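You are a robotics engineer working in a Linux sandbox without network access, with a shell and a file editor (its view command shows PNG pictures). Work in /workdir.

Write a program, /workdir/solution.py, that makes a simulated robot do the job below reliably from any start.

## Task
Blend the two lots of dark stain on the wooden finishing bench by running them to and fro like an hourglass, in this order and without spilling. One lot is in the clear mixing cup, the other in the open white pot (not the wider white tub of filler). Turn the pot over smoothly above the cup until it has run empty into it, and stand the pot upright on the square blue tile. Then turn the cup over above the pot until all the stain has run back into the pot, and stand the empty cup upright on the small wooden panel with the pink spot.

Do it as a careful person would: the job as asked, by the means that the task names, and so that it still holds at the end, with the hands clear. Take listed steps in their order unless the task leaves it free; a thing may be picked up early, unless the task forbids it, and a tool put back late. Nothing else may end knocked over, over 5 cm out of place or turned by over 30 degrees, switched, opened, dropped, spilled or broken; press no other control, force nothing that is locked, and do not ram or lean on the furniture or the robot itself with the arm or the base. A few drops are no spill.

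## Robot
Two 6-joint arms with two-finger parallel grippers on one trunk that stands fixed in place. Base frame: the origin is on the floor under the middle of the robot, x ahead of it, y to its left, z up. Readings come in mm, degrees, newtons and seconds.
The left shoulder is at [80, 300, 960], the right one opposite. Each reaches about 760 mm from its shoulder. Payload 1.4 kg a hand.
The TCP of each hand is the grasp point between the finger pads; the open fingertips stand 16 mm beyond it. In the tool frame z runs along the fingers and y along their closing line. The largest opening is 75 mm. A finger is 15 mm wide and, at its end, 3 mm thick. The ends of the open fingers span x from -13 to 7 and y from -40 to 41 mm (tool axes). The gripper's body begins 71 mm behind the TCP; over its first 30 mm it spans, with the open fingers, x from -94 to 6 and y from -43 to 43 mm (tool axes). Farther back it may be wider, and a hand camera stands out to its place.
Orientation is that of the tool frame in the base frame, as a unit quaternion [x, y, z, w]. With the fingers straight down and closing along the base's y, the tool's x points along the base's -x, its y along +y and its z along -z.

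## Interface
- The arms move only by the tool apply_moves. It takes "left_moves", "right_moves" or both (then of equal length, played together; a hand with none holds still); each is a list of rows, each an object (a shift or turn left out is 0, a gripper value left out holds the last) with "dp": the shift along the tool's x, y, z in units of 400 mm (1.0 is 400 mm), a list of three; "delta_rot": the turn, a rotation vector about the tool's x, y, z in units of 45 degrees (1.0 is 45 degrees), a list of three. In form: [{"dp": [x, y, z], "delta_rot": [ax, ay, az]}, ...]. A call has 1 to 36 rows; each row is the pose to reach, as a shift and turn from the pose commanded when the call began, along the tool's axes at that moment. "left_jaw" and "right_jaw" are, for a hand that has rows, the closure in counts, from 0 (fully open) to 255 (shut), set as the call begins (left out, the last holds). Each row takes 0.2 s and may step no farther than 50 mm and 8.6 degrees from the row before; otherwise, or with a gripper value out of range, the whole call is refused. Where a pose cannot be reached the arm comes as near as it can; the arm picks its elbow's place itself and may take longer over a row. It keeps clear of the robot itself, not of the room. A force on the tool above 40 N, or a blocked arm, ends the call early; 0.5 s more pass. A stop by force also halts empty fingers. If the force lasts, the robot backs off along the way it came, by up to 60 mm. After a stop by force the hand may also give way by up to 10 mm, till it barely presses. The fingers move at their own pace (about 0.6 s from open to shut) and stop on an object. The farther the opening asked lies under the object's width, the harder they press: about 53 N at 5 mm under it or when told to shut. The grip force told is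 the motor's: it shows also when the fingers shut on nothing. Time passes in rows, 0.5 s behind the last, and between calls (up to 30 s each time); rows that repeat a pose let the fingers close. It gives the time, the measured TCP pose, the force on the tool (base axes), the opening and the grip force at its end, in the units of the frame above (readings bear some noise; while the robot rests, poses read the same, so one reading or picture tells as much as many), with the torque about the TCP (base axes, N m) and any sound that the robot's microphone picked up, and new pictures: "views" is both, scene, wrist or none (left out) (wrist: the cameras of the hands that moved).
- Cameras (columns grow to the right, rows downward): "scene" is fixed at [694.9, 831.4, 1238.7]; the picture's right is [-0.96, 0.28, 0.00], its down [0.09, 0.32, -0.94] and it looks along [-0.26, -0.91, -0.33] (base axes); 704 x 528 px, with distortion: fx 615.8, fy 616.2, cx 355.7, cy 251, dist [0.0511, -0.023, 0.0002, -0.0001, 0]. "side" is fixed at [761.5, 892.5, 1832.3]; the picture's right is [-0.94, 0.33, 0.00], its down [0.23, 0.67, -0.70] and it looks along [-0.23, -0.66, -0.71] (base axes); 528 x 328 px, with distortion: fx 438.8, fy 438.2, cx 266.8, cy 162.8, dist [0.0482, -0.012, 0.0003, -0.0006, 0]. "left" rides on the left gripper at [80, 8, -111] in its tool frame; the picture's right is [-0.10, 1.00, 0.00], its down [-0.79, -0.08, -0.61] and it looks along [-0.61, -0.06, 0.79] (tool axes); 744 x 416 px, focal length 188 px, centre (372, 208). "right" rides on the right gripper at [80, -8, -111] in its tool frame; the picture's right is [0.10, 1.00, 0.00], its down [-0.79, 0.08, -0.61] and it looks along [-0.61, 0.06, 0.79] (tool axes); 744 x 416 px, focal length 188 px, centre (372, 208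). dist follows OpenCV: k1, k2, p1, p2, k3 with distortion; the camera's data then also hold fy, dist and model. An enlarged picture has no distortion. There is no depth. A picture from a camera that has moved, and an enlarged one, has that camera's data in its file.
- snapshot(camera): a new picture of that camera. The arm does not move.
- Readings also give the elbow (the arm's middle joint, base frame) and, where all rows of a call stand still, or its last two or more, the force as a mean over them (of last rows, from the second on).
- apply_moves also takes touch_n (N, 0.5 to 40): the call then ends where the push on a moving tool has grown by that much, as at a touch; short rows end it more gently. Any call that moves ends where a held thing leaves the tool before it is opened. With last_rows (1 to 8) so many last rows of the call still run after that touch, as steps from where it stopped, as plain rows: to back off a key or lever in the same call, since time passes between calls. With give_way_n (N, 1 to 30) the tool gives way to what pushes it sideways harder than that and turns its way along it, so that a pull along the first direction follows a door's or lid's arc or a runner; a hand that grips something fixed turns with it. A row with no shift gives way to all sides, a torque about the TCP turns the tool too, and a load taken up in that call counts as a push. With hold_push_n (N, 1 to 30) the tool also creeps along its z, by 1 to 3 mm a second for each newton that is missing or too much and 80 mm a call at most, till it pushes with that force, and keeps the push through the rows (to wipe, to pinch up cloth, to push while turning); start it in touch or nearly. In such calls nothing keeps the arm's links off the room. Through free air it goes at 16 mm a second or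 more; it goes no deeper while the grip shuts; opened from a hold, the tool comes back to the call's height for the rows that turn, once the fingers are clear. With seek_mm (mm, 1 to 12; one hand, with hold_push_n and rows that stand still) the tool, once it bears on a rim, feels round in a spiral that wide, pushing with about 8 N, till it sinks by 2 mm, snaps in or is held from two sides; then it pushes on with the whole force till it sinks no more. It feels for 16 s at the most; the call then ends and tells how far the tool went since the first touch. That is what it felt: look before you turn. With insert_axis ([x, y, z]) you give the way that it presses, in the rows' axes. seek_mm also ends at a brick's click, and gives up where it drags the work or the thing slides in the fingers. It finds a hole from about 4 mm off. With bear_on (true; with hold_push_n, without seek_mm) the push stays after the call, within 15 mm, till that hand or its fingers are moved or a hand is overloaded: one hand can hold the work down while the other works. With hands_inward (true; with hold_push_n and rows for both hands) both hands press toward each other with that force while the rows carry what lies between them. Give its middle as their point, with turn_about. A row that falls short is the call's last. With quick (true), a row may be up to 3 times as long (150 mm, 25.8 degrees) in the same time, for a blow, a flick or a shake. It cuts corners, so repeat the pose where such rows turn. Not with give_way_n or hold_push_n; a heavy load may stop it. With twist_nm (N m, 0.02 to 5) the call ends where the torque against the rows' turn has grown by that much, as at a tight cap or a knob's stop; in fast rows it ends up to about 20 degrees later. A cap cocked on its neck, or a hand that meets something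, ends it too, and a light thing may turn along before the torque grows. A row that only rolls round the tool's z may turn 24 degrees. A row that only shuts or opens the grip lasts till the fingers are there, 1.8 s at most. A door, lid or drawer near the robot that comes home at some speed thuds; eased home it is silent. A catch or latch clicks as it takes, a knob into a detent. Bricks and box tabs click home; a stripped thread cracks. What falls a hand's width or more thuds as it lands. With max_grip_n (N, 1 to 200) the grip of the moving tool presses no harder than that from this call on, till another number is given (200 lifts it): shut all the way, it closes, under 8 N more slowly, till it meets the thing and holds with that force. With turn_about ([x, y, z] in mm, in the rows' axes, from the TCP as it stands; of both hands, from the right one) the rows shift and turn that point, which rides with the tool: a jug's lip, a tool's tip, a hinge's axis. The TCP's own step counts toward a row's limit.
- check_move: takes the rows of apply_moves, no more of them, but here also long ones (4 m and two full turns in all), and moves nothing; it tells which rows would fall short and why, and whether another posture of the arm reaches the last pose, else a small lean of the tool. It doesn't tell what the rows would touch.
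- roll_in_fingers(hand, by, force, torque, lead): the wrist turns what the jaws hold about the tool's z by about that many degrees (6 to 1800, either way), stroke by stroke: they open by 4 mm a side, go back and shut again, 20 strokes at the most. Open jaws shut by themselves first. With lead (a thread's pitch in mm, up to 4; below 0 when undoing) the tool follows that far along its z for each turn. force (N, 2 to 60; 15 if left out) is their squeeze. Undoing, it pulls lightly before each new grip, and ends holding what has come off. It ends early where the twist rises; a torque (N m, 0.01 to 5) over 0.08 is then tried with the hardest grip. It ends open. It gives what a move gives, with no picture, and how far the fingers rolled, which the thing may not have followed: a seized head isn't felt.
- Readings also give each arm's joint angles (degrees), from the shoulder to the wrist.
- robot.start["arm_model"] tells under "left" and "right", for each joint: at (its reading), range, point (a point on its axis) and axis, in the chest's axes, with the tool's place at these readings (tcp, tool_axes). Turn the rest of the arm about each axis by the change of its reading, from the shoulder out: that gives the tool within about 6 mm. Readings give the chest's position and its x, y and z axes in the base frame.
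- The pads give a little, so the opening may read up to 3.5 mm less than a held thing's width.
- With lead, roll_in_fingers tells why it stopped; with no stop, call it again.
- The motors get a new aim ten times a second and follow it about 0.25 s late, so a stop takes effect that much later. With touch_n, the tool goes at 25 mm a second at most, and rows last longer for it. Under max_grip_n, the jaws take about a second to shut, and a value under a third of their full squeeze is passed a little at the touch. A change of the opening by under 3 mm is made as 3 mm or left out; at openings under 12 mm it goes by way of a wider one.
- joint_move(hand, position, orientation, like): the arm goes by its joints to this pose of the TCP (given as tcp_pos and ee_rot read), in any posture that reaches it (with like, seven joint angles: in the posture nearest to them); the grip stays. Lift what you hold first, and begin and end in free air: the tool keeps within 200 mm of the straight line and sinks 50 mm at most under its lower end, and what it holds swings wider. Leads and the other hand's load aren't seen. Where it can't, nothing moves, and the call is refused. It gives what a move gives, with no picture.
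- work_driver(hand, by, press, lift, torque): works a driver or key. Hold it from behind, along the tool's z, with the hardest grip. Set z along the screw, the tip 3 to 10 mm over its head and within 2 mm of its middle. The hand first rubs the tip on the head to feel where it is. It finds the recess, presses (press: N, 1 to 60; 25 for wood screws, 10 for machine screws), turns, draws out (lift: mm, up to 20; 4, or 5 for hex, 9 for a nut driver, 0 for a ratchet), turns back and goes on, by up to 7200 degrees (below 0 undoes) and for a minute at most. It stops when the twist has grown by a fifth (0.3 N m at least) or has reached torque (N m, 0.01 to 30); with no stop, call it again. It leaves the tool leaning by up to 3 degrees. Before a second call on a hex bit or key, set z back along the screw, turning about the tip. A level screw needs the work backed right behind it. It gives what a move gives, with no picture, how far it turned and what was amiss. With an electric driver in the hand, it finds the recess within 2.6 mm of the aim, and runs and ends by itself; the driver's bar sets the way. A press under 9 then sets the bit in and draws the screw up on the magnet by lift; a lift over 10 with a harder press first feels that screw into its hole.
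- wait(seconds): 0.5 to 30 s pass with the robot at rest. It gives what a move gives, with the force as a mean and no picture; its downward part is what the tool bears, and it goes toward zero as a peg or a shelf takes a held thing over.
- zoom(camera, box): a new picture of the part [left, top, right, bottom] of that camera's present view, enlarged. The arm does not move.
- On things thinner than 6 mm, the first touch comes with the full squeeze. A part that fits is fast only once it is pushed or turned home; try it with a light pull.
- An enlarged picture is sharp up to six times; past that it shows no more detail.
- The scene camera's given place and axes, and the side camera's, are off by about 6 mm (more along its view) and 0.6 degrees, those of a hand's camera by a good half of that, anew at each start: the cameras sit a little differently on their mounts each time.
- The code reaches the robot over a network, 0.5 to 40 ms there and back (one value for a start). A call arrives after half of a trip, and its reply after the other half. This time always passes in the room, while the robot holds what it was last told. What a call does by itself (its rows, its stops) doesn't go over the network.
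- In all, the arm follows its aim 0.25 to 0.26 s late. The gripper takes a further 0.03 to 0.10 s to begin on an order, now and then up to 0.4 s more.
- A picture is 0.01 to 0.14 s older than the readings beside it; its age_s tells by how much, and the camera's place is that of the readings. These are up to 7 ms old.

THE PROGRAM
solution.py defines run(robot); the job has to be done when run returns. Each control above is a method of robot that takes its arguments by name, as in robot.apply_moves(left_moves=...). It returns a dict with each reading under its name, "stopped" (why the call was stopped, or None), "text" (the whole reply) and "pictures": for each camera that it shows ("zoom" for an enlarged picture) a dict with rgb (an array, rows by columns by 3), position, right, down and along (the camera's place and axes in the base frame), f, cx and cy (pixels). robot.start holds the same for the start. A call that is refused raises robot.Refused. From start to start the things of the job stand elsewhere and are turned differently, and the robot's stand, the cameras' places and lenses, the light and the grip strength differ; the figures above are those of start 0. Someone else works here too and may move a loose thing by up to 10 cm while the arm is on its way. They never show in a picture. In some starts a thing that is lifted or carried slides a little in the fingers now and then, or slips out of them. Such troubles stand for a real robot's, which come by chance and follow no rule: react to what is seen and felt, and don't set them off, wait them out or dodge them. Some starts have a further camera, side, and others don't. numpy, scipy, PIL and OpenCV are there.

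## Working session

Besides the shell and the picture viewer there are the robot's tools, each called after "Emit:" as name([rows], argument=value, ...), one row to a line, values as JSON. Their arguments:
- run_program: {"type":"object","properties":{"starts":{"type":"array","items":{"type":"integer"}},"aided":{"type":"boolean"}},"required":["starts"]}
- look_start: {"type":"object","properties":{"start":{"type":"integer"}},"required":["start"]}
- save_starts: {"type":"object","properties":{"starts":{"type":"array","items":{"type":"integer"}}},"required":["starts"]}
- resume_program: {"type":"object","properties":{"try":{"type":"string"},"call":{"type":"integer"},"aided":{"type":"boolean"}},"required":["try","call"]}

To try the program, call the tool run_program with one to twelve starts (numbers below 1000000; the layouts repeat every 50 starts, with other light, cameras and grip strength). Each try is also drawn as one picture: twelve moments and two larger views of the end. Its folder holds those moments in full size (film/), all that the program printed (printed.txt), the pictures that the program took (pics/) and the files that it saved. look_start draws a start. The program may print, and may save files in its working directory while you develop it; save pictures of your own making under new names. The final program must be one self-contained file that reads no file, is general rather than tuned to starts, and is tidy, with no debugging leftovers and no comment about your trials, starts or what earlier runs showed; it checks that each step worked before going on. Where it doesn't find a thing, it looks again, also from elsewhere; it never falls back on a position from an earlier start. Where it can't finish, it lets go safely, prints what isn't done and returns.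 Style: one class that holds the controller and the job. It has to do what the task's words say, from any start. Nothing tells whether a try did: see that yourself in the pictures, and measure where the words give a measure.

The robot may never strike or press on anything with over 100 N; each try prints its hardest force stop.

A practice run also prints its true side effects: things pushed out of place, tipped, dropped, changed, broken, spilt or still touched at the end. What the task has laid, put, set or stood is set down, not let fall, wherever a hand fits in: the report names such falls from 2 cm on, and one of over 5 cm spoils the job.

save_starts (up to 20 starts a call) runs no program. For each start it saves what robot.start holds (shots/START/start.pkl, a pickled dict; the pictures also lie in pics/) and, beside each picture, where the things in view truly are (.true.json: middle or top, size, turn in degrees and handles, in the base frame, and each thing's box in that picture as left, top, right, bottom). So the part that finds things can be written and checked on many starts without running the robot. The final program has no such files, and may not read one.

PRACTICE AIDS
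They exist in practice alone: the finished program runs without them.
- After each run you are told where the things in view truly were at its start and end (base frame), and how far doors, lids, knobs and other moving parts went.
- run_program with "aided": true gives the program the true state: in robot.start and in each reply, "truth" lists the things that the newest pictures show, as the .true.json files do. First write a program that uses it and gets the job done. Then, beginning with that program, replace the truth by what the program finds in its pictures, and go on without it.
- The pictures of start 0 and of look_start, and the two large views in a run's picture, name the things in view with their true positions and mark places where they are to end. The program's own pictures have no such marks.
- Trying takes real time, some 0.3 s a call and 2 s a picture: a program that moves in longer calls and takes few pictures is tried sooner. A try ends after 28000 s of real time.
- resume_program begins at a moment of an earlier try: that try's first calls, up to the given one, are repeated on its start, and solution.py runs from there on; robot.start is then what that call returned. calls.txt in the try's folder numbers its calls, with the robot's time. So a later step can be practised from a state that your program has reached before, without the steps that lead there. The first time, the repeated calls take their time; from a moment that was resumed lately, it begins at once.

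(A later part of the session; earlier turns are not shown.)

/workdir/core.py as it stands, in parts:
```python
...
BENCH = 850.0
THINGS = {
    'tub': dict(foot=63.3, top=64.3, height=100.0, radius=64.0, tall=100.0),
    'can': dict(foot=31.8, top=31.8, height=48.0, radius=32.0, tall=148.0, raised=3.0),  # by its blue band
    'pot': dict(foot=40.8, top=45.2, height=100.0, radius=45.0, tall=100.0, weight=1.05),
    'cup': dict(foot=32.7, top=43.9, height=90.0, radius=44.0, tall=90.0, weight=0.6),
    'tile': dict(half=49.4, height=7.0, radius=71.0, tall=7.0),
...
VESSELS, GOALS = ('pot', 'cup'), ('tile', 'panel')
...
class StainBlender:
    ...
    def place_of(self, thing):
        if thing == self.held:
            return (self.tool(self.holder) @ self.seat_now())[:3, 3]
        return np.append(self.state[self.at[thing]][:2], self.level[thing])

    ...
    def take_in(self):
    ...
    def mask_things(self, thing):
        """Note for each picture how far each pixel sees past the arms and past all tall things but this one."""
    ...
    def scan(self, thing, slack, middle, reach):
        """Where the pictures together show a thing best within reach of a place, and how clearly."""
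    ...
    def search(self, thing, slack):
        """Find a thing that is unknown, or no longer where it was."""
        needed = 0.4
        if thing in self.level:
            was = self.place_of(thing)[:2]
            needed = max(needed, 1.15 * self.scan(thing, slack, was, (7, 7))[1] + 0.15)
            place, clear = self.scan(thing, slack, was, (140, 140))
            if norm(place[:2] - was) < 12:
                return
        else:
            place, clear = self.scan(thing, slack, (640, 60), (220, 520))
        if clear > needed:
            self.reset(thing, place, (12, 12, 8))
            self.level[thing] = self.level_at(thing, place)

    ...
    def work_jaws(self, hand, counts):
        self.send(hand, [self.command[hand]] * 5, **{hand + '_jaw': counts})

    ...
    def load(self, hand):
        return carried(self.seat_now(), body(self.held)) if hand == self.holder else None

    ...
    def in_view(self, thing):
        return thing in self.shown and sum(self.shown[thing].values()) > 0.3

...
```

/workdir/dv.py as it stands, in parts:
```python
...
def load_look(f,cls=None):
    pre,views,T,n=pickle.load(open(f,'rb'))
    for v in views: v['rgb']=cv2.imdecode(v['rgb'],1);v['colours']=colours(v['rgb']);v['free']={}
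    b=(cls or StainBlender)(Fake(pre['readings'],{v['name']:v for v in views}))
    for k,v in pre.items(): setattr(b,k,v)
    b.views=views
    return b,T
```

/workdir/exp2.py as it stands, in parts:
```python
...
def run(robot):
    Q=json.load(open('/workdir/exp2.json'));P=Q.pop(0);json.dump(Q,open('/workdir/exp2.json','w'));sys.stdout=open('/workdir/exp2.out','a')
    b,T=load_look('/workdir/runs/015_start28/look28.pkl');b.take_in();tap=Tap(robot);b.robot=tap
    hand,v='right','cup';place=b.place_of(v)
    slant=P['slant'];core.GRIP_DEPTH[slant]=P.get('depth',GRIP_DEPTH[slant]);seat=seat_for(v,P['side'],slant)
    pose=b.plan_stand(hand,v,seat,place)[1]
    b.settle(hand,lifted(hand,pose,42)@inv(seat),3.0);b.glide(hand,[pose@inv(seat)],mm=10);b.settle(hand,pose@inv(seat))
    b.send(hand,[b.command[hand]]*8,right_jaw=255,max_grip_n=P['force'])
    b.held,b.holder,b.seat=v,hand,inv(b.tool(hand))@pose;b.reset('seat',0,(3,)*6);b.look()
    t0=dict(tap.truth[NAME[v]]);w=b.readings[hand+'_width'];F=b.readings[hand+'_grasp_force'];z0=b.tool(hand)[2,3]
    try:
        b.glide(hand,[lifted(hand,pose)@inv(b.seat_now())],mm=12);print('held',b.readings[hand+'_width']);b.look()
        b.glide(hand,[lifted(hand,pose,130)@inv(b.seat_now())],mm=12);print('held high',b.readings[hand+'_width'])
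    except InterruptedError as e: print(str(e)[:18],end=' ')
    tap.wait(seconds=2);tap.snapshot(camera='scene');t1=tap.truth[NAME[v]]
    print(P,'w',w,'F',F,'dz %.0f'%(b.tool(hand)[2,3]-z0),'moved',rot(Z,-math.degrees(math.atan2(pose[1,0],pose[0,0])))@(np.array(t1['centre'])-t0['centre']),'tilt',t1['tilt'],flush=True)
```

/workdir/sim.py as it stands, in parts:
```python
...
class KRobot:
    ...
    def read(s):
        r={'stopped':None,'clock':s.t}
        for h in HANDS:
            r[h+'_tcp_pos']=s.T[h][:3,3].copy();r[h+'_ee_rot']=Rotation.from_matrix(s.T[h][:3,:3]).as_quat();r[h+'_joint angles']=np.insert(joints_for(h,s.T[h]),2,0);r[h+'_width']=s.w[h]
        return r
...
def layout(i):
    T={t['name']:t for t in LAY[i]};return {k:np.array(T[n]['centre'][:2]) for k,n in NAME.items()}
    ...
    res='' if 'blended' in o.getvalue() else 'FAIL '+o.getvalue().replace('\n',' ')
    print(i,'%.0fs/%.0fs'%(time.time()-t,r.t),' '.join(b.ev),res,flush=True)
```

Emit:
resume_program(try="015_start28", call=215, aided=true)

```text
start 28: the program ran to its end; ended at 247 s after 17 calls; force stops 0; side effects: measuring cup is still touched; picture: runs/023_start28/film.png
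truly, at the start (base frame, mm): stain pot middle [589.0, -61.0, 900.0], turned 160.0 degrees; mixing cup middle [743.0, 144.0, 895.0], turned 2.0 degrees; wall tile middle [715.0, -208.0, 853.0], turned 44.0 degrees; filled panel middle [582.0, 186.0, 859.0], turned -99.0 degrees; spray can middle [610.0, -380.0, 933.0], turned 90.0 degrees; filler tub middle [641.0, 400.0, 900.0], turned -90.0 degrees; spray can button middle [610.0, -380.0, 1027.0], slid to -0.0 (shut 0.0, open 4.0); sanding drawer middle [694.0, -190.0, 663.0], slid to 0.0 (shut 0.0, open 360.0); mixer speed dial middle [710.0, 555.0, 905.0], turned to 0.0 degrees (shut 0.0, open 160.0); painted slat middle [801.0, 360.0, 860.0], turned -90.0 degrees
truly, at the end (base frame, mm): stain pot middle [721.0, -207.0, 907.0], turned -176.0 degrees; mixing cup middle [585.0, -187.0, 1025.0], turned -42.0 degrees; wall tile middle [715.0, -208.0, 853.0], turned 44.0 degrees; filled panel middle [582.0, 186.0, 859.0], turned -99.0 degrees; spray can button middle [610.0, -380.0, 1027.0], slid to -0.0 (shut 0.0, open 4.0); spray can middle [610.0, -380.0, 933.0], turned 90.0 degrees; primer dish middle [881.0, -160.0, 873.0], turned -180.0 degrees; filler tub middle [641.0, 400.0, 900.0], turned -90.0 degrees; paint brush middle [890.0, -340.0, 858.0], turned 0.0 degrees; sanding drawer middle [694.0, -190.0, 663.0], slid to 0.0 (shut 0.0, open 360.0); oil dish middle [881.0, 0.0, 873.0], turned -180.0 degrees; hood fan switch middle [575.0, -530.0, 1378.0], turned to -0.0 degrees (shut 0.0, open 50.0)
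truly, parts that move: spray can button slides from 0 (shut) to 4 (open) mm: -0 at the start, -0 to -0 on the way, -0 at the end; sanding drawer slides from 0 (shut) to 360 (open) mm: 0 at the start, 0 to 0 on the way, 0 at the end; mixer speed dial turns from 0 (shut) to 160 (open) degrees: 0 at the start, 0 to 0 on the way, 0 at the end; hood fan switch turns from 0 (shut) to 50 (open) degrees: -0 at the start, -0 to -0 on the way, -0 at the end
```

Emit:
resume_program(try="015_start28", call=215, aided=true)

```text
start 28: the program ran to its end; ended at 246 s after 17 calls; force stops 0; side effects: measuring cup is still touched; picture: runs/024_start28/film.png
truly, at the start (base frame, mm): stain pot middle [589.0, -61.0, 900.0], turned 160.0 degrees; mixing cup middle [743.0, 144.0, 895.0], turned 2.0 degrees; wall tile middle [715.0, -208.0, 853.0], turned 44.0 degrees; filled panel middle [582.0, 186.0, 859.0], turned -99.0 degrees; spray can middle [610.0, -380.0, 933.0], turned 90.0 degrees; filler tub middle [641.0, 400.0, 900.0], turned -90.0 degrees; spray can button middle [610.0, -380.0, 1027.0], slid to -0.0 (shut 0.0, open 4.0); sanding drawer middle [694.0, -190.0, 663.0], slid to 0.0 (shut 0.0, open 360.0); mixer speed dial middle [710.0, 555.0, 905.0], turned to 0.0 degrees (shut 0.0, open 160.0); painted slat middle [801.0, 360.0, 860.0], turned -90.0 degrees
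truly, at the end (base frame, mm): stain pot middle [721.0, -207.0, 907.0], turned -176.0 degrees; mixing cup middle [591.0, -187.0, 1025.0], turned -43.0 degrees; wall tile middle [715.0, -208.0, 853.0], turned 44.0 degrees; filled panel middle [582.0, 186.0, 859.0], turned -99.0 degrees; spray can button middle [610.0, -380.0, 1027.0], slid to -0.0 (shut 0.0, open 4.0); spray can middle [610.0, -380.0, 933.0], turned 90.0 degrees; primer dish middle [881.0, -160.0, 873.0], turned -180.0 degrees; filler tub middle [641.0, 400.0, 900.0], turned -90.0 degrees; paint brush middle [890.0, -340.0, 858.0], turned 0.0 degrees; sanding drawer middle [694.0, -190.0, 663.0], slid to 0.0 (shut 0.0, open 360.0); oil dish middle [881.0, 0.0, 873.0], turned -180.0 degrees; hood fan switch middle [575.0, -530.0, 1378.0], turned to -0.0 degrees (shut 0.0, open 50.0)
truly, parts that move: spray can button slides from 0 (shut) to 4 (open) mm: -0 at the start, -0 to -0 on the way, -0 at the end; sanding drawer slides from 0 (shut) to 360 (open) mm: 0 at the start, 0 to 0 on the way, 0 at the end; mixer speed dial turns from 0 (shut) to 160 (open) degrees: 0 at the start, 0 to 0 on the way, 0 at the end; hood fan switch turns from 0 (shut) to 50 (open) degrees: -0 at the start, -0 to -0 on the way, -0 at the end
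```

```bash
cd /workdir && cut -c1-160 exp2.out
```

```text
held 5.5
held high 5.5
{'slant': 26, 'side': -1, 'force': 200, 'depth': 1} w 5.5 F 60.0 dz 133 moved [ -3.2  -1.6 128. ] tilt 0
held 6.2
held high 6.2
{'slant': 26, 'side': -1, 'force': 200, 'depth': 2.5} w 6.3 F 60.2 dz 133 moved [ -3.1  -0.6 128. ] tilt 0
held 6.6
held high 6.6
{'slant': 26, 'side': -1, 'force': 40} w 6.6 F 37.3 dz 132 moved [ -5.1  -0.3 128. ] tilt 0
held 6.2
held high 5.2
{'slant': 32, 'side': -1, 'force': 200, 'depth': 3} w 6.2 F 60.2 dz 134 moved [  3.7  -2.5 128. ] tilt 6
```

```bash
cd /workdir && python3 - <<'E'
import json
s=open('exp2.py').read()
s=s.replace("    b.held,b.holder,b.seat=","    if P.get('twice'): b.work_jaws(hand,JAW_OPEN);b.work_jaws(hand,255)\n    b.held,b.holder,b.seat=")
open('exp2.py','w').write(s)
json.dump([dict(slant=26,side=-1,force=200,twice=1),dict(slant=32,side=-1,force=200),dict(slant=26,side=-1,force=40,depth=8),dict(slant=26,side=-1,force=200,depth=3.5)],open('exp2.json','w'))
E
rm -f exp2.out; for r in 021 022 023 024; do tail -n +216 runs/${r}_start28/calls.txt | grep -v snap | tr '\n' ';'; echo; done
```

```text
216 230.2 s apply_moves;217 232.4 s apply_moves;218 234.7 s apply_moves;219 235.7 s wait;224 238.9 s apply_moves;225 240.0 s wait;230 243.3 s apply_moves;231 245.8 s wait;
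216 230.5 s apply_moves;217 232.6 s apply_moves;218 234.9 s apply_moves;219 235.9 s wait;224 239.2 s apply_moves;225 240.2 s wait;230 243.6 s apply_moves;231 246.1 s wait;
216 230.4 s apply_moves;217 232.5 s apply_moves;218 235.6 s apply_moves;219 236.6 s wait;224 239.8 s apply_moves;225 240.8 s wait;230 244.2 s apply_moves;231 246.7 s wait;
216 230.8 s apply_moves;217 232.9 s apply_moves;218 235.2 s apply_moves;219 236.2 s wait;224 239.4 s apply_moves;225 240.4 s wait;230 243.7 s apply_moves;231 246.2 s wait;
```

Emit:
resume_program(try="015_start28", call=215, aided=true)

```text
start 28: the program ran to its end; ended at 250 s after 19 calls; force stops 0; side effects: measuring cup is still touched; picture: runs/025_start28/film.png
truly, at the start (base frame, mm): stain pot middle [589.0, -61.0, 900.0], turned 160.0 degrees; mixing cup middle [743.0, 144.0, 895.0], turned 2.0 degrees; wall tile middle [715.0, -208.0, 853.0], turned 44.0 degrees; filled panel middle [582.0, 186.0, 859.0], turned -99.0 degrees; spray can middle [610.0, -380.0, 933.0], turned 90.0 degrees; filler tub middle [641.0, 400.0, 900.0], turned -90.0 degrees; spray can button middle [610.0, -380.0, 1027.0], slid to -0.0 (shut 0.0, open 4.0); sanding drawer middle [694.0, -190.0, 663.0], slid to 0.0 (shut 0.0, open 360.0); mixer speed dial middle [710.0, 555.0, 905.0], turned to 0.0 degrees (shut 0.0, open 160.0); painted slat middle [801.0, 360.0, 860.0], turned -90.0 degrees
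truly, at the end (base frame, mm): stain pot middle [721.0, -207.0, 907.0], turned -176.0 degrees; mixing cup middle [585.0, -186.0, 1024.0], turned -40.0 degrees; wall tile middle [715.0, -208.0, 853.0], turned 44.0 degrees; filled panel middle [582.0, 186.0, 859.0], turned -99.0 degrees; spray can button middle [610.0, -380.0, 1027.0], slid to -0.0 (shut 0.0, open 4.0); spray can middle [610.0, -380.0, 933.0], turned 90.0 degrees; primer dish middle [881.0, -160.0, 873.0], turned -180.0 degrees; filler tub middle [641.0, 400.0, 900.0], turned -90.0 degrees; paint brush middle [890.0, -340.0, 858.0], turned 0.0 degrees; sanding drawer middle [694.0, -190.0, 663.0], slid to 0.0 (shut 0.0, open 360.0); oil dish middle [881.0, 0.0, 873.0], turned -180.0 degrees; hood fan switch middle [575.0, -530.0, 1378.0], turned to -0.0 degrees (shut 0.0, open 50.0)
truly, parts that move: spray can button slides from 0 (shut) to 4 (open) mm: -0 at the start, -0 to -0 on the way, -0 at the end; sanding drawer slides from 0 (shut) to 360 (open) mm: 0 at the start, 0 to 0 on the way, 0 at the end; mixer speed dial turns from 0 (shut) to 160 (open) degrees: 0 at the start, 0 to 0 on the way, 0 at the end; hood fan switch turns from 0 (shut) to 50 (open) degrees: -0 at the start, -0 to -0 on the way, -0 at the end
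```

Emit:
resume_program(try="015_start28", call=215, aided=true)

```text
start 28: the program ran to its end; ended at 242 s after 11 calls; force stops 0; side effects: measuring cup tipped; spilled 119 ml or g; something was spilt; picture: runs/026_start28/film.png
truly, at the start (base frame, mm): stain pot middle [589.0, -61.0, 900.0], turned 160.0 degrees; mixing cup middle [743.0, 144.0, 895.0], turned 2.0 degrees; wall tile middle [715.0, -208.0, 853.0], turned 44.0 degrees; filled panel middle [582.0, 186.0, 859.0], turned -99.0 degrees; spray can middle [610.0, -380.0, 933.0], turned 90.0 degrees; filler tub middle [641.0, 400.0, 900.0], turned -90.0 degrees; spray can button middle [610.0, -380.0, 1027.0], slid to -0.0 (shut 0.0, open 4.0); sanding drawer middle [694.0, -190.0, 663.0], slid to 0.0 (shut 0.0, open 360.0); mixer speed dial middle [710.0, 555.0, 905.0], turned to 0.0 degrees (shut 0.0, open 160.0); painted slat middle [801.0, 360.0, 860.0], turned -90.0 degrees
truly, at the end (base frame, mm): stain pot middle [721.0, -207.0, 907.0], turned -176.0 degrees; mixing cup middle [544.0, -193.0, 889.0], turned -76.0 degrees; wall tile middle [715.0, -208.0, 853.0], turned 44.0 degrees; filled panel middle [582.0, 186.0, 859.0], turned -99.0 degrees; spray can button middle [610.0, -380.0, 1028.0], slid to -0.0 (shut 0.0, open 4.0); spray can middle [610.0, -380.0, 933.0], turned 90.0 degrees; primer dish middle [881.0, -160.0, 873.0], turned -180.0 degrees; paint brush middle [890.0, -340.0, 858.0], turned 0.0 degrees; sanding drawer middle [694.0, -190.0, 663.0], slid to 0.0 (shut 0.0, open 360.0); filler tub middle [641.0, 400.0, 900.0], turned -90.0 degrees; oil dish middle [881.0, 0.0, 873.0], turned -180.0 degrees
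truly, parts that move: spray can button slides from 0 (shut) to 4 (open) mm: -0 at the start, -0 to -0 on the way, -0 at the end; sanding drawer slides from 0 (shut) to 360 (open) mm: 0 at the start, 0 to 0 on the way, 0 at the end; mixer speed dial turns from 0 (shut) to 160 (open) degrees: 0 at the start, 0 to 0 on the way, 0 at the end
```

Emit:
resume_program(try="015_start28", call=215, aided=true)

```text
start 28: the program ran to its end; ended at 247 s after 17 calls; force stops 0; side effects: measuring cup is still touched; picture: runs/027_start28/film.png
truly, at the start (base frame, mm): stain pot middle [589.0, -61.0, 900.0], turned 160.0 degrees; mixing cup middle [743.0, 144.0, 895.0], turned 2.0 degrees; wall tile middle [715.0, -208.0, 853.0], turned 44.0 degrees; filled panel middle [582.0, 186.0, 859.0], turned -99.0 degrees; spray can middle [610.0, -380.0, 933.0], turned 90.0 degrees; filler tub middle [641.0, 400.0, 900.0], turned -90.0 degrees; spray can button middle [610.0, -380.0, 1027.0], slid to -0.0 (shut 0.0, open 4.0); sanding drawer middle [694.0, -190.0, 663.0], slid to 0.0 (shut 0.0, open 360.0); mixer speed dial middle [710.0, 555.0, 905.0], turned to 0.0 degrees (shut 0.0, open 160.0); painted slat middle [801.0, 360.0, 860.0], turned -90.0 degrees
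truly, at the end (base frame, mm): stain pot middle [721.0, -207.0, 907.0], turned -176.0 degrees; mixing cup middle [585.0, -187.0, 1026.0], turned -34.0 degrees; wall tile middle [715.0, -208.0, 853.0], turned 44.0 degrees; filled panel middle [582.0, 186.0, 859.0], turned -99.0 degrees; spray can button middle [610.0, -380.0, 1027.0], slid to -0.0 (shut 0.0, open 4.0); spray can middle [610.0, -380.0, 933.0], turned 90.0 degrees; primer dish middle [881.0, -160.0, 873.0], turned -180.0 degrees; filler tub middle [641.0, 400.0, 900.0], turned -90.0 degrees; paint brush middle [890.0, -340.0, 858.0], turned 0.0 degrees; sanding drawer middle [694.0, -190.0, 663.0], slid to 0.0 (shut 0.0, open 360.0); oil dish middle [881.0, 0.0, 873.0], turned -180.0 degrees; hood fan switch middle [575.0, -530.0, 1378.0], turned to -0.0 degrees (shut 0.0, open 50.0)
truly, parts that move: spray can button slides from 0 (shut) to 4 (open) mm: -0 at the start, -0 to -0 on the way, -0 at the end; sanding drawer slides from 0 (shut) to 360 (open) mm: 0 at the start, 0 to 0 on the way, 0 at the end; mixer speed dial turns from 0 (shut) to 160 (open) degrees: 0 at the start, 0 to 0 on the way, 0 at the end; hood fan switch turns from 0 (shut) to 50 (open) degrees: -0 at the start, -0 to -0 on the way, -0 at the end
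```

```bash
cd /workdir && cut -c1-160 exp2.out
```

```text
held 6.0
held high 6.0
{'slant': 26, 'side': -1, 'force': 200, 'twice': 1} w 6.0 F 60.2 dz 131 moved [ -5.1  -0.3 127. ] tilt 1
  call 9 apply_moves STOPPED stopped in row 7 (right hand): the held thing left the tool; the commanded pose is now the measured one | clock: 239.3 left_tcp_pos
stopped in row 7 ( {'slant': 32, 'side': -1, 'force': 200} w 9.0 F 60.2 dz 69 moved [-40.2   1.5  -7. ] tilt 84
held 10.4
held high 10.4
{'slant': 26, 'side': -1, 'force': 40, 'depth': 8} w 10.5 F 38.4 dz 132 moved [  1.4   2.8 130. ] tilt 1
```

```bash
cd /workdir; python3 - <<'E'
from dv import *
b,T=load_look('runs/015_start28/look31.pkl');b.take_in()
print(b.place_of('cup'),b.shown['cup'])
E
```

```text
[807.8 543.5 850. ] {'scene': np.float32(0.11316263), 'right': np.float32(0.57736856), 'left': np.float32(-0.15910864), 'side': np.float32(0.3152517)}
```

View /workdir/runs/015_start28/look31.jpg

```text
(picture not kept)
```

```bash
cd /workdir && python3 - <<'E'
from dv import *
print([i for i in range(60) if 'side' not in pickle.load(open('shots/%d/start.pkl'%i,'rb'))['pictures']])
E
cat > t8.py <<'E'
from dv import *
def test(f,drop):
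    b,T=load_look(f)
    if drop: b.views=[v for v in b.views if v['name']!='side']
    first=not b.level
    b.take_in();out=[]
    slack={v['name']:10 for v in b.views}
    for k in ('pot','cup'):
        if k==b.held or k not in b.level: out.append(k+' -');continue
        p=b.place_of(k);lv=b.level.pop(k)
        b.mask_things(k)
        pl,sc=b.scan(k,slack,(640,60),(220,520))
        # false best: block the true place
        b.level['x']=BENCH;THINGS['x']=THINGS[k];b.at['x']=b.at[k]
        pf,sf=b.scan(k,slack,(640,60),(220,520));del b.level['x'],THINGS['x']
        b.level[k]=lv
        out.append('%s e%.0f %.2f (shown %.1f) false %.2f %s'%(k,norm(pl[:2]-p[:2]),sc,sum(b.shown[k].values()),sf,pf[:2]))
    return ' | '.join(out)
for d in sorted(glob.glob('runs/01[25]_*'))[int(sys.argv[1])::2]:
    L=sorted(glob.glob(d+'/look*.pkl'))
    for f in (L[0],L[-1]):
        print(f[9:],test(f,True),flush=True)
E
(OMP_NUM_THREADS=1 python3 t8.py 0 > t8a.txt 2>&1 &); OMP_NUM_THREADS=1 python3 t8.py 1 > t8b.txt 2>&1; sleep 5; cat t8a.txt t8b.txt
```

```text
[]
start1/look01.pkl pot e1 1.93 (shown 1.9) false 0.05 [437. 445.] | cup e2 2.02 (shown 2.0) false 0.52 [752. 578.]
start1/look36.pkl pot e3 1.98 (shown 1.9) false 0.10 [430. 452.] | cup e4 1.23 (shown 1.0) false 0.51 [731. 578.]
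start12/look01.pkl pot e4 1.90 (shown 2.0) false 0.12 [780. 571.] | cup e2 1.50 (shown 1.6) false 0.79 [815. 543.]
start12/look23.pkl pot e3 1.83 (shown 1.7) false 0.13 [794. 578.] | cup e3 1.09 (shown 1.4) false 0.71 [815. 543.]
start5/look01.pkl pot e2 2.22 (shown 1.9) false 0.08 [598. 515.] | cup e4 2.00 (shown 1.9) false 0.48 [752. 578.]
start5/look36.pkl pot e3 2.17 (shown 2.0) false 0.04 [640. 564.] | cup e4 1.20 (shown 1.4) false 0.51 [759. 578.]
start12/look01.pkl pot e4 1.90 (shown 2.0) false 0.12 [780. 571.] | cup e2 1.51 (shown 1.6) false 0.79 [815. 543.]
start12/look38.pkl pot e1 1.85 (shown 1.7) false 0.24 [780. 571.] | cup e3 1.05 (shown 1.3) false 0.66 [815. 543.]
start16/look01.pkl pot e3 2.19 (shown 2.1) false 0.25 [661. 536.] | cup e2 1.75 (shown 1.7) false 0.52 [ 612. -444.]
start16/look38.pkl pot e3 2.00 (shown 2.1) false 0.18 [654. 529.] | cup e4 1.10 (shown 1.2) false 0.52 [ 605. -451.]
start19/look01.pkl pot e0 2.43 (shown 2.1) false 0.12 [668. 508.] | cup e2 1.76 (shown 1.7) false 0.79 [822. 571.]
start19/look38.pkl pot e2 1.93 (shown 1.6) false 0.19 [780. 578.] | cup e2 1.01 (shown 1.2) false 0.72 [836. 571.]
start22/look01.pkl pot e3 2.02 (shown 2.0) false 0.17 [612. 515.] | cup e2 2.05 (shown 2.1) false 0.47 [ 563. -444.]
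start22/look40.pkl pot e1 2.18 (shown 2.2) false 0.12 [605. 529.] | cup e2 1.38 (shown 1.4) false 0.44 [ 563. -451.]
start27/look01.pkl pot e3 1.92 (shown 1.8) false 0.27 [612. 578.] | cup e1 2.09 (shown 1.9) false 0.42 [808. 200.]
start27/look38.pkl pot e3 2.04 (shown 1.9) false 0.08 [423. 445.] | cup e4 1.01 (shown 1.0) false 0.40 [ 570. -395.]
start29/look01.pkl pot e13 1.80 (shown 1.7) false 0.11 [647. -52.] | cup e5 1.96 (shown 1.6) false 0.72 [ 619. -451.]
start29/look01.pkl pot e13 1.80 (shown 1.7) false 0.11 [647. -52.] | cup e5 1.96 (shown 1.6) false 0.72 [ 619. -451.]
start11/look01.pkl pot e4 2.08 (shown 2.1) false 0.07 [ 850. -150.] | cup e2 1.62 (shown 1.6) false 0.39 [ 570. -395.]
start11/look36.pkl pot e3 1.65 (shown 1.5) false 0.03 [479. 438.] | cup e2 1.34 (shown 1.2) false 0.47 [ 570. -402.]
start2/look01.pkl pot e1 1.82 (shown 1.7) false 0.04 [ 626. -451.] | cup e3 2.07 (shown 2.1) false 0.79 [ 619. -451.]
start2/look43.pkl pot e4 2.30 (shown 2.2) false 0.04 [ 619. -444.] | cup e3 1.31 (shown 1.3) false 0.85 [ 612. -444.]
start9/look01.pkl pot e4 1.63 (shown 1.6) false 0.09 [773. 578.] | cup e6 2.05 (shown 2.0) false 0.63 [787. 571.]
start9/look29.pkl pot e1 1.80 (shown 1.6) false 0.02 [ 661. -388.] | cup e3 1.28 (shown 1.5) false 0.58 [808. 571.]
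start15/look01.pkl pot e1 1.90 (shown 1.8) false -0.01 [640. 522.] | cup e3 1.80 (shown 1.9) false 0.41 [ 570. -416.]
start15/look38.pkl pot e4 1.69 (shown 1.7) false 0.08 [619. 571.] | cup e3 1.24 (shown 1.3) false 0.31 [ 570. -409.]
start18/look01.pkl pot e2 1.77 (shown 1.7) false 0.22 [423. 501.] | cup e4 2.04 (shown 2.1) false 0.51 [ 570. -395.]
start18/look31.pkl pot e4 2.27 (shown 2.1) false 0.10 [535. 564.] | cup e3 1.23 (shown 1.2) false 0.33 [ 556. -409.]
start20/look01.pkl pot e2 1.73 (shown 1.5) false 0.20 [612. 508.] | cup e3 2.06 (shown 1.7) false 0.69 [759. 543.]
start20/look31.pkl pot e2 2.10 (shown 2.0) false 0.15 [612. 515.] | cup e1 1.29 (shown 1.0) false 0.90 [752. 550.]
start25/look01.pkl pot e1 2.26 (shown 2.0) false 0.08 [619. 550.] | cup e1 1.56 (shown 1.6) false 0.51 [850. 109.]
start25/look38.pkl pot e3 2.05 (shown 1.9) false 0.08 [619. 550.] | cup e4 1.11 (shown 1.0) false 0.50 [745. 571.]
start28/look01.pkl pot e3 2.34 (shown 2.3) false 0.20 [759. 578.] | cup e4 1.53 (shown 1.5) false 0.87 [801. 543.]
start28/look31.pkl pot e4 1.80 (shown 1.7) false 0.05 [752. 571.] | cup e9 0.90 (shown 0.3) false 0.57 [752. 550.]
start31/look01.pkl pot e1 2.01 (shown 1.9) false 0.10 [619. 571.] | cup e3 2.05 (shown 2.2) false 0.54 [766. 578.]
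start31/look42.pkl pot e3 2.04 (shown 2.0) false -0.01 [472. 417.] | cup e1 1.11 (shown 1.3) false 0.48 [766. 578.]
```

```bash
cd /workdir && python3 - <<'E'
import re,glob,collections
R=collections.defaultdict(list)
for d in sorted(glob.glob('runs/01[25]_*')):
    ctx=None;n=0
    for l in open(d+'/log.txt'):
        m=re.search(r'PICK \w+ (\w+)',l)
        if m: ctx=('pick',m[1]);n=2;held=m[1]
        m=re.search(r'POUR (\w+)',l)
        if m: ctx=('pour',m[1]);n=2
        if 'letgo' in l: ctx=('letgo',held);n=1
        if ' look ' in l:
            for k in ('pot','cup','tile','panel'):
                m=re.search(k+r' \[[^|]*?(-?\d+)/(-?\d+)/(-?\d+)/(-?\d+)(?: \|| st)',l)
                if not m: continue
                v=[int(x) for x in m.groups()]
                if n and ctx[1]==k: R[ctx].append((sum(v[:3]),sum(v),d[5:]))
                if k in('tile','panel') and ctx and ctx[0]=='letgo' and n: R['letgo '+held,k].append((sum(v[:3]),sum(v),d[5:]))
            n=max(0,n-1)
for k,v in R.items(): print(k,len(v),[x[:2] for x in sorted(v)[:8]])
E
```

```text
('pick', 'cup') 94 [(12, 17), (13, 12), (13, 17), (14, 18), (14, 19), (15, 16), (15, 18), (15, 19)]
('letgo', 'cup') 46 [(-3, 0), (10, 13), (11, 13), (11, 14), (12, 12), (12, 14), (13, 12), (13, 16)]
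('letgo cup', 'tile') 46 [(4, 8), (6, 8), (6, 9), (7, 10), (8, 10), (8, 11), (8, 11), (9, 11)]
('letgo cup', 'panel') 46 [(0, 0), (0, 0), (0, 0), (0, 0), (0, 0), (0, 0), (0, 0), (0, 0)]
('pick', 'pot') 38 [(14, 17), (14, 20), (15, 17), (15, 19), (15, 19), (15, 20), (16, 17), (16, 18)]
('pour', 'cup') 32 [(10, 10), (11, 10), (11, 13), (11, 15), (12, 11), (12, 14), (12, 15), (13, 13)]
('letgo', 'pot') 19 [(13, 18), (15, 22), (16, 23), (16, 23), (17, 23), (17, 23), (19, 24), (19, 25)]
('letgo pot', 'tile') 19 [(9, 12), (9, 12), (10, 13), (10, 13), (11, 14), (12, 15), (12, 16), (13, 13)]
('letgo pot', 'panel') 19 [(0, 0), (0, 8), (7, 11), (9, 9), (12, 16), (14, 21), (18, 26), (18, 26)]
('pour', 'pot') 33 [(8, 11), (8, 11), (9, 16), (9, 16), (10, 16), (10, 16), (11, 14), (12, 16)]
```

```bash
cd /workdir && python3 - <<'E'
s=open('core.py').read()
def rep(a,b,n=1):
    global s
    assert s.count(a)==n,(s.count(a),a)
    s=s.replace(a,b)
rep('''        needed = 0.4
''','''        needed = 0.7 if thing in VESSELS else 0.4
''')
rep("self.scan(thing, slack, (640, 60), (220, 520))","self.scan(thing, slack, (640, 60), (220, 420 if thing in VESSELS else 520))")
rep("sum(self.shown[thing].values()) > 0.3","sum(self.shown[thing].values()) > (0.55 if thing in VESSELS else 0.3)")
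open('core.py','w').write(s)
E
sed -i "s/for k in ('pot','cup'):/for k in ('tile','panel','can','tub'):/; s/for f in (L\[0\],L\[-1\]):/for f in (L[0],):/; s/(shown %.1f) false %.2f %s/(%.1f) f%.2f%s/" t8.py
(OMP_NUM_THREADS=1 python3 t8.py 0 > t8a.txt 2>&1 &); OMP_NUM_THREADS=1 python3 t8.py 1 > t8b.txt 2>&1; sleep 15; cat t8a.txt t8b.txt | sed -E 's/\[[^]]*\]//g; s/look01.pkl//'
```

```text
start1/ tile e4 1.84 (1.5) f0.05 | panel e3 2.54 (2.4) f0.00 | can e3 1.53 (2.1) f0.00 | tub e2 1.54 (1.7) f0.06
start12/ tile e2 2.16 (1.8) f-0.04 | panel e3 1.65 (1.5) f0.00 | can e7 1.84 (2.2) f0.00 | tub e4 2.02 (2.1) f0.22
start5/ tile e4 1.66 (1.5) f-0.02 | panel e4 2.12 (1.7) f0.00 | can e3 1.86 (2.2) f0.00 | tub e2 1.83 (1.9) f-0.08
start12/ tile e2 2.16 (1.8) f-0.04 | panel e3 1.64 (1.5) f0.00 | can e7 1.84 (2.2) f0.00 | tub e4 2.02 (2.1) f0.22
start16/ tile e3 1.72 (1.6) f-0.00 | panel e2 2.38 (2.1) f0.00 | can e3 1.81 (2.2) f0.00 | tub e3 1.74 (1.7) f0.08
start19/ tile e3 2.00 (1.5) f-0.04 | panel e1 1.61 (1.3) f0.00 | can e6 1.70 (2.3) f0.00 | tub e2 1.68 (1.6) f0.25
start22/ tile e2 1.66 (1.2) f0.00 | panel e1 2.43 (1.6) f0.00 | can e3 1.92 (2.2) f0.00 | tub e4 0.94 (1.0) f-0.01
start27/ tile e4 1.72 (1.7) f-0.12 | panel e4 1.92 (1.9) f0.00 | can e2 1.81 (2.2) f-0.02 | tub e2 1.00 (1.0) f0.07
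start29/ tile e4 2.50 (2.4) f-0.02 | panel e2 2.36 (2.2) f0.00 | can e3 1.18 (1.7) f0.00 | tub e3 1.97 (2.0) f0.09
start11/ tile e2 1.52 (1.2) f-0.03 | panel e3 1.88 (1.9) f0.00 | can e3 0.98 (1.2) f-0.06 | tub e2 1.89 (2.0) f0.01
start2/ tile e5 2.21 (2.4) f-0.15 | panel e5 0.89 (0.7) f0.00 | can e3 1.90 (2.3) f-0.15 | tub e4 1.99 (2.0) f-0.08
start9/ tile - | panel e3 0.77 (0.7) f0.00 | can e3 1.91 (2.1) f-0.15 | tub e2 2.25 (2.2) f-0.04
start15/ tile e5 1.70 (1.5) f0.00 | panel e3 1.97 (1.8) f0.00 | can e2 1.72 (2.2) f0.00 | tub e1 1.37 (1.5) f-0.03
start18/ tile e2 1.80 (1.8) f0.01 | panel e5 2.29 (2.4) f0.03 | can e1 1.58 (2.0) f0.00 | tub e2 1.43 (1.5) f0.06
start20/ tile e3 2.11 (2.0) f-0.01 | panel e2 1.86 (1.3) f0.00 | can e2 1.78 (2.3) f0.00 | tub e5 1.79 (1.9) f0.40
start25/ tile e3 1.22 (1.1) f-0.02 | panel e3 2.27 (2.1) f0.00 | can e3 1.65 (2.2) f0.00 | tub e2 1.69 (1.6) f-0.06
start28/ tile e3 1.71 (1.3) f-0.15 | panel e3 2.55 (2.3) f0.00 | can e1 1.93 (2.1) f-0.09 | tub e4 2.23 (2.3) f0.29
start31/ tile e2 1.99 (1.7) f-0.00 | panel e3 2.50 (2.4) f0.00 | can e3 1.71 (2.0) f0.00 | tub e3 1.49 (1.6) f-0.03
```

```bash
cd /workdir && cat > sim2.py <<'E'
from sim import *
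class M(K):
    def setup(s,rng,lay):
        s.rng=rng;s.edge=lay['can'][0]-100;s.when=rng.integers(0,5);s.cnt=0;s.lay=lay
    def disturb(s,thing):
        s.cnt+=1
        if s.cnt-1!=s.when: return
        for _ in range(100):
            a=s.rng.uniform(0,6.28);p=s.place_of(thing)[:2]+s.rng.uniform(50,100)*np.array([np.cos(a),np.sin(a)])
            if p[0]<s.edge+55 or p[0]>s.edge+240 or min(norm(p-SHOULDER[h][:2]) for h in HANDS)>735: continue
            if thing=='tile' and norm(p-SHOULDER['right'][:2])>680: continue
            if all(norm(p-s.place_of(o)[:2])>min(THINGS[o]['radius'],70)+min(THINGS[thing]['radius'],70)+8 for o in s.level if o not in(thing,s.held)):
                s.state[s.at[thing]][:2]=p;s.level[thing]=BENCH+THINGS[thing].get('raised',0);s.ev.append('**%s->%d,%d**'%(thing,*p));return
    def unmoved(s,thing=None,place=None):
        if thing and thing!=getattr(s,'last',None): s.disturb(thing)
        if thing: s.last=thing
        return super().unmoved(thing,place)
for seed in map(int,sys.argv[1:]):
    i=seed%50;r=KRobot();b=M(r,layout(i));b.setup(np.random.default_rng(seed),layout(i));t=time.time();o=io.StringIO()
    with contextlib.redirect_stdout(o): b.run()
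    res='' if 'blended' in o.getvalue() else 'FAIL '+o.getvalue().replace('\n',' ')
    print(seed,'%.0fs/%.0fs'%(time.time()-t,r.t),' '.join(b.ev),res,flush=True)
E
for k in 0 1; do (OMP_NUM_THREADS=1 python3 sim2.py $(seq $k 2 149) > simp$k.txt 2>&1 &) ; done; sleep 570; cat simp?.txt | wc -l; grep -h -E "FAIL|Trace|Error" simp?.txt
```

```text
91
```

```bash
cd /workdir && sleep 420; cat simp?.txt | wc -l; grep -h -E "FAIL|Trace|Error" simp?.txt; cat simp?.txt | awk '{print gsub(/[LR]:/,"")}' | sort -n | uniq -c; cat simp?.txt | awk '{n=gsub(/:/,":"); if(n>=7) print}'
```

```text
150
     34 3
     64 4
     41 5
     11 6
```

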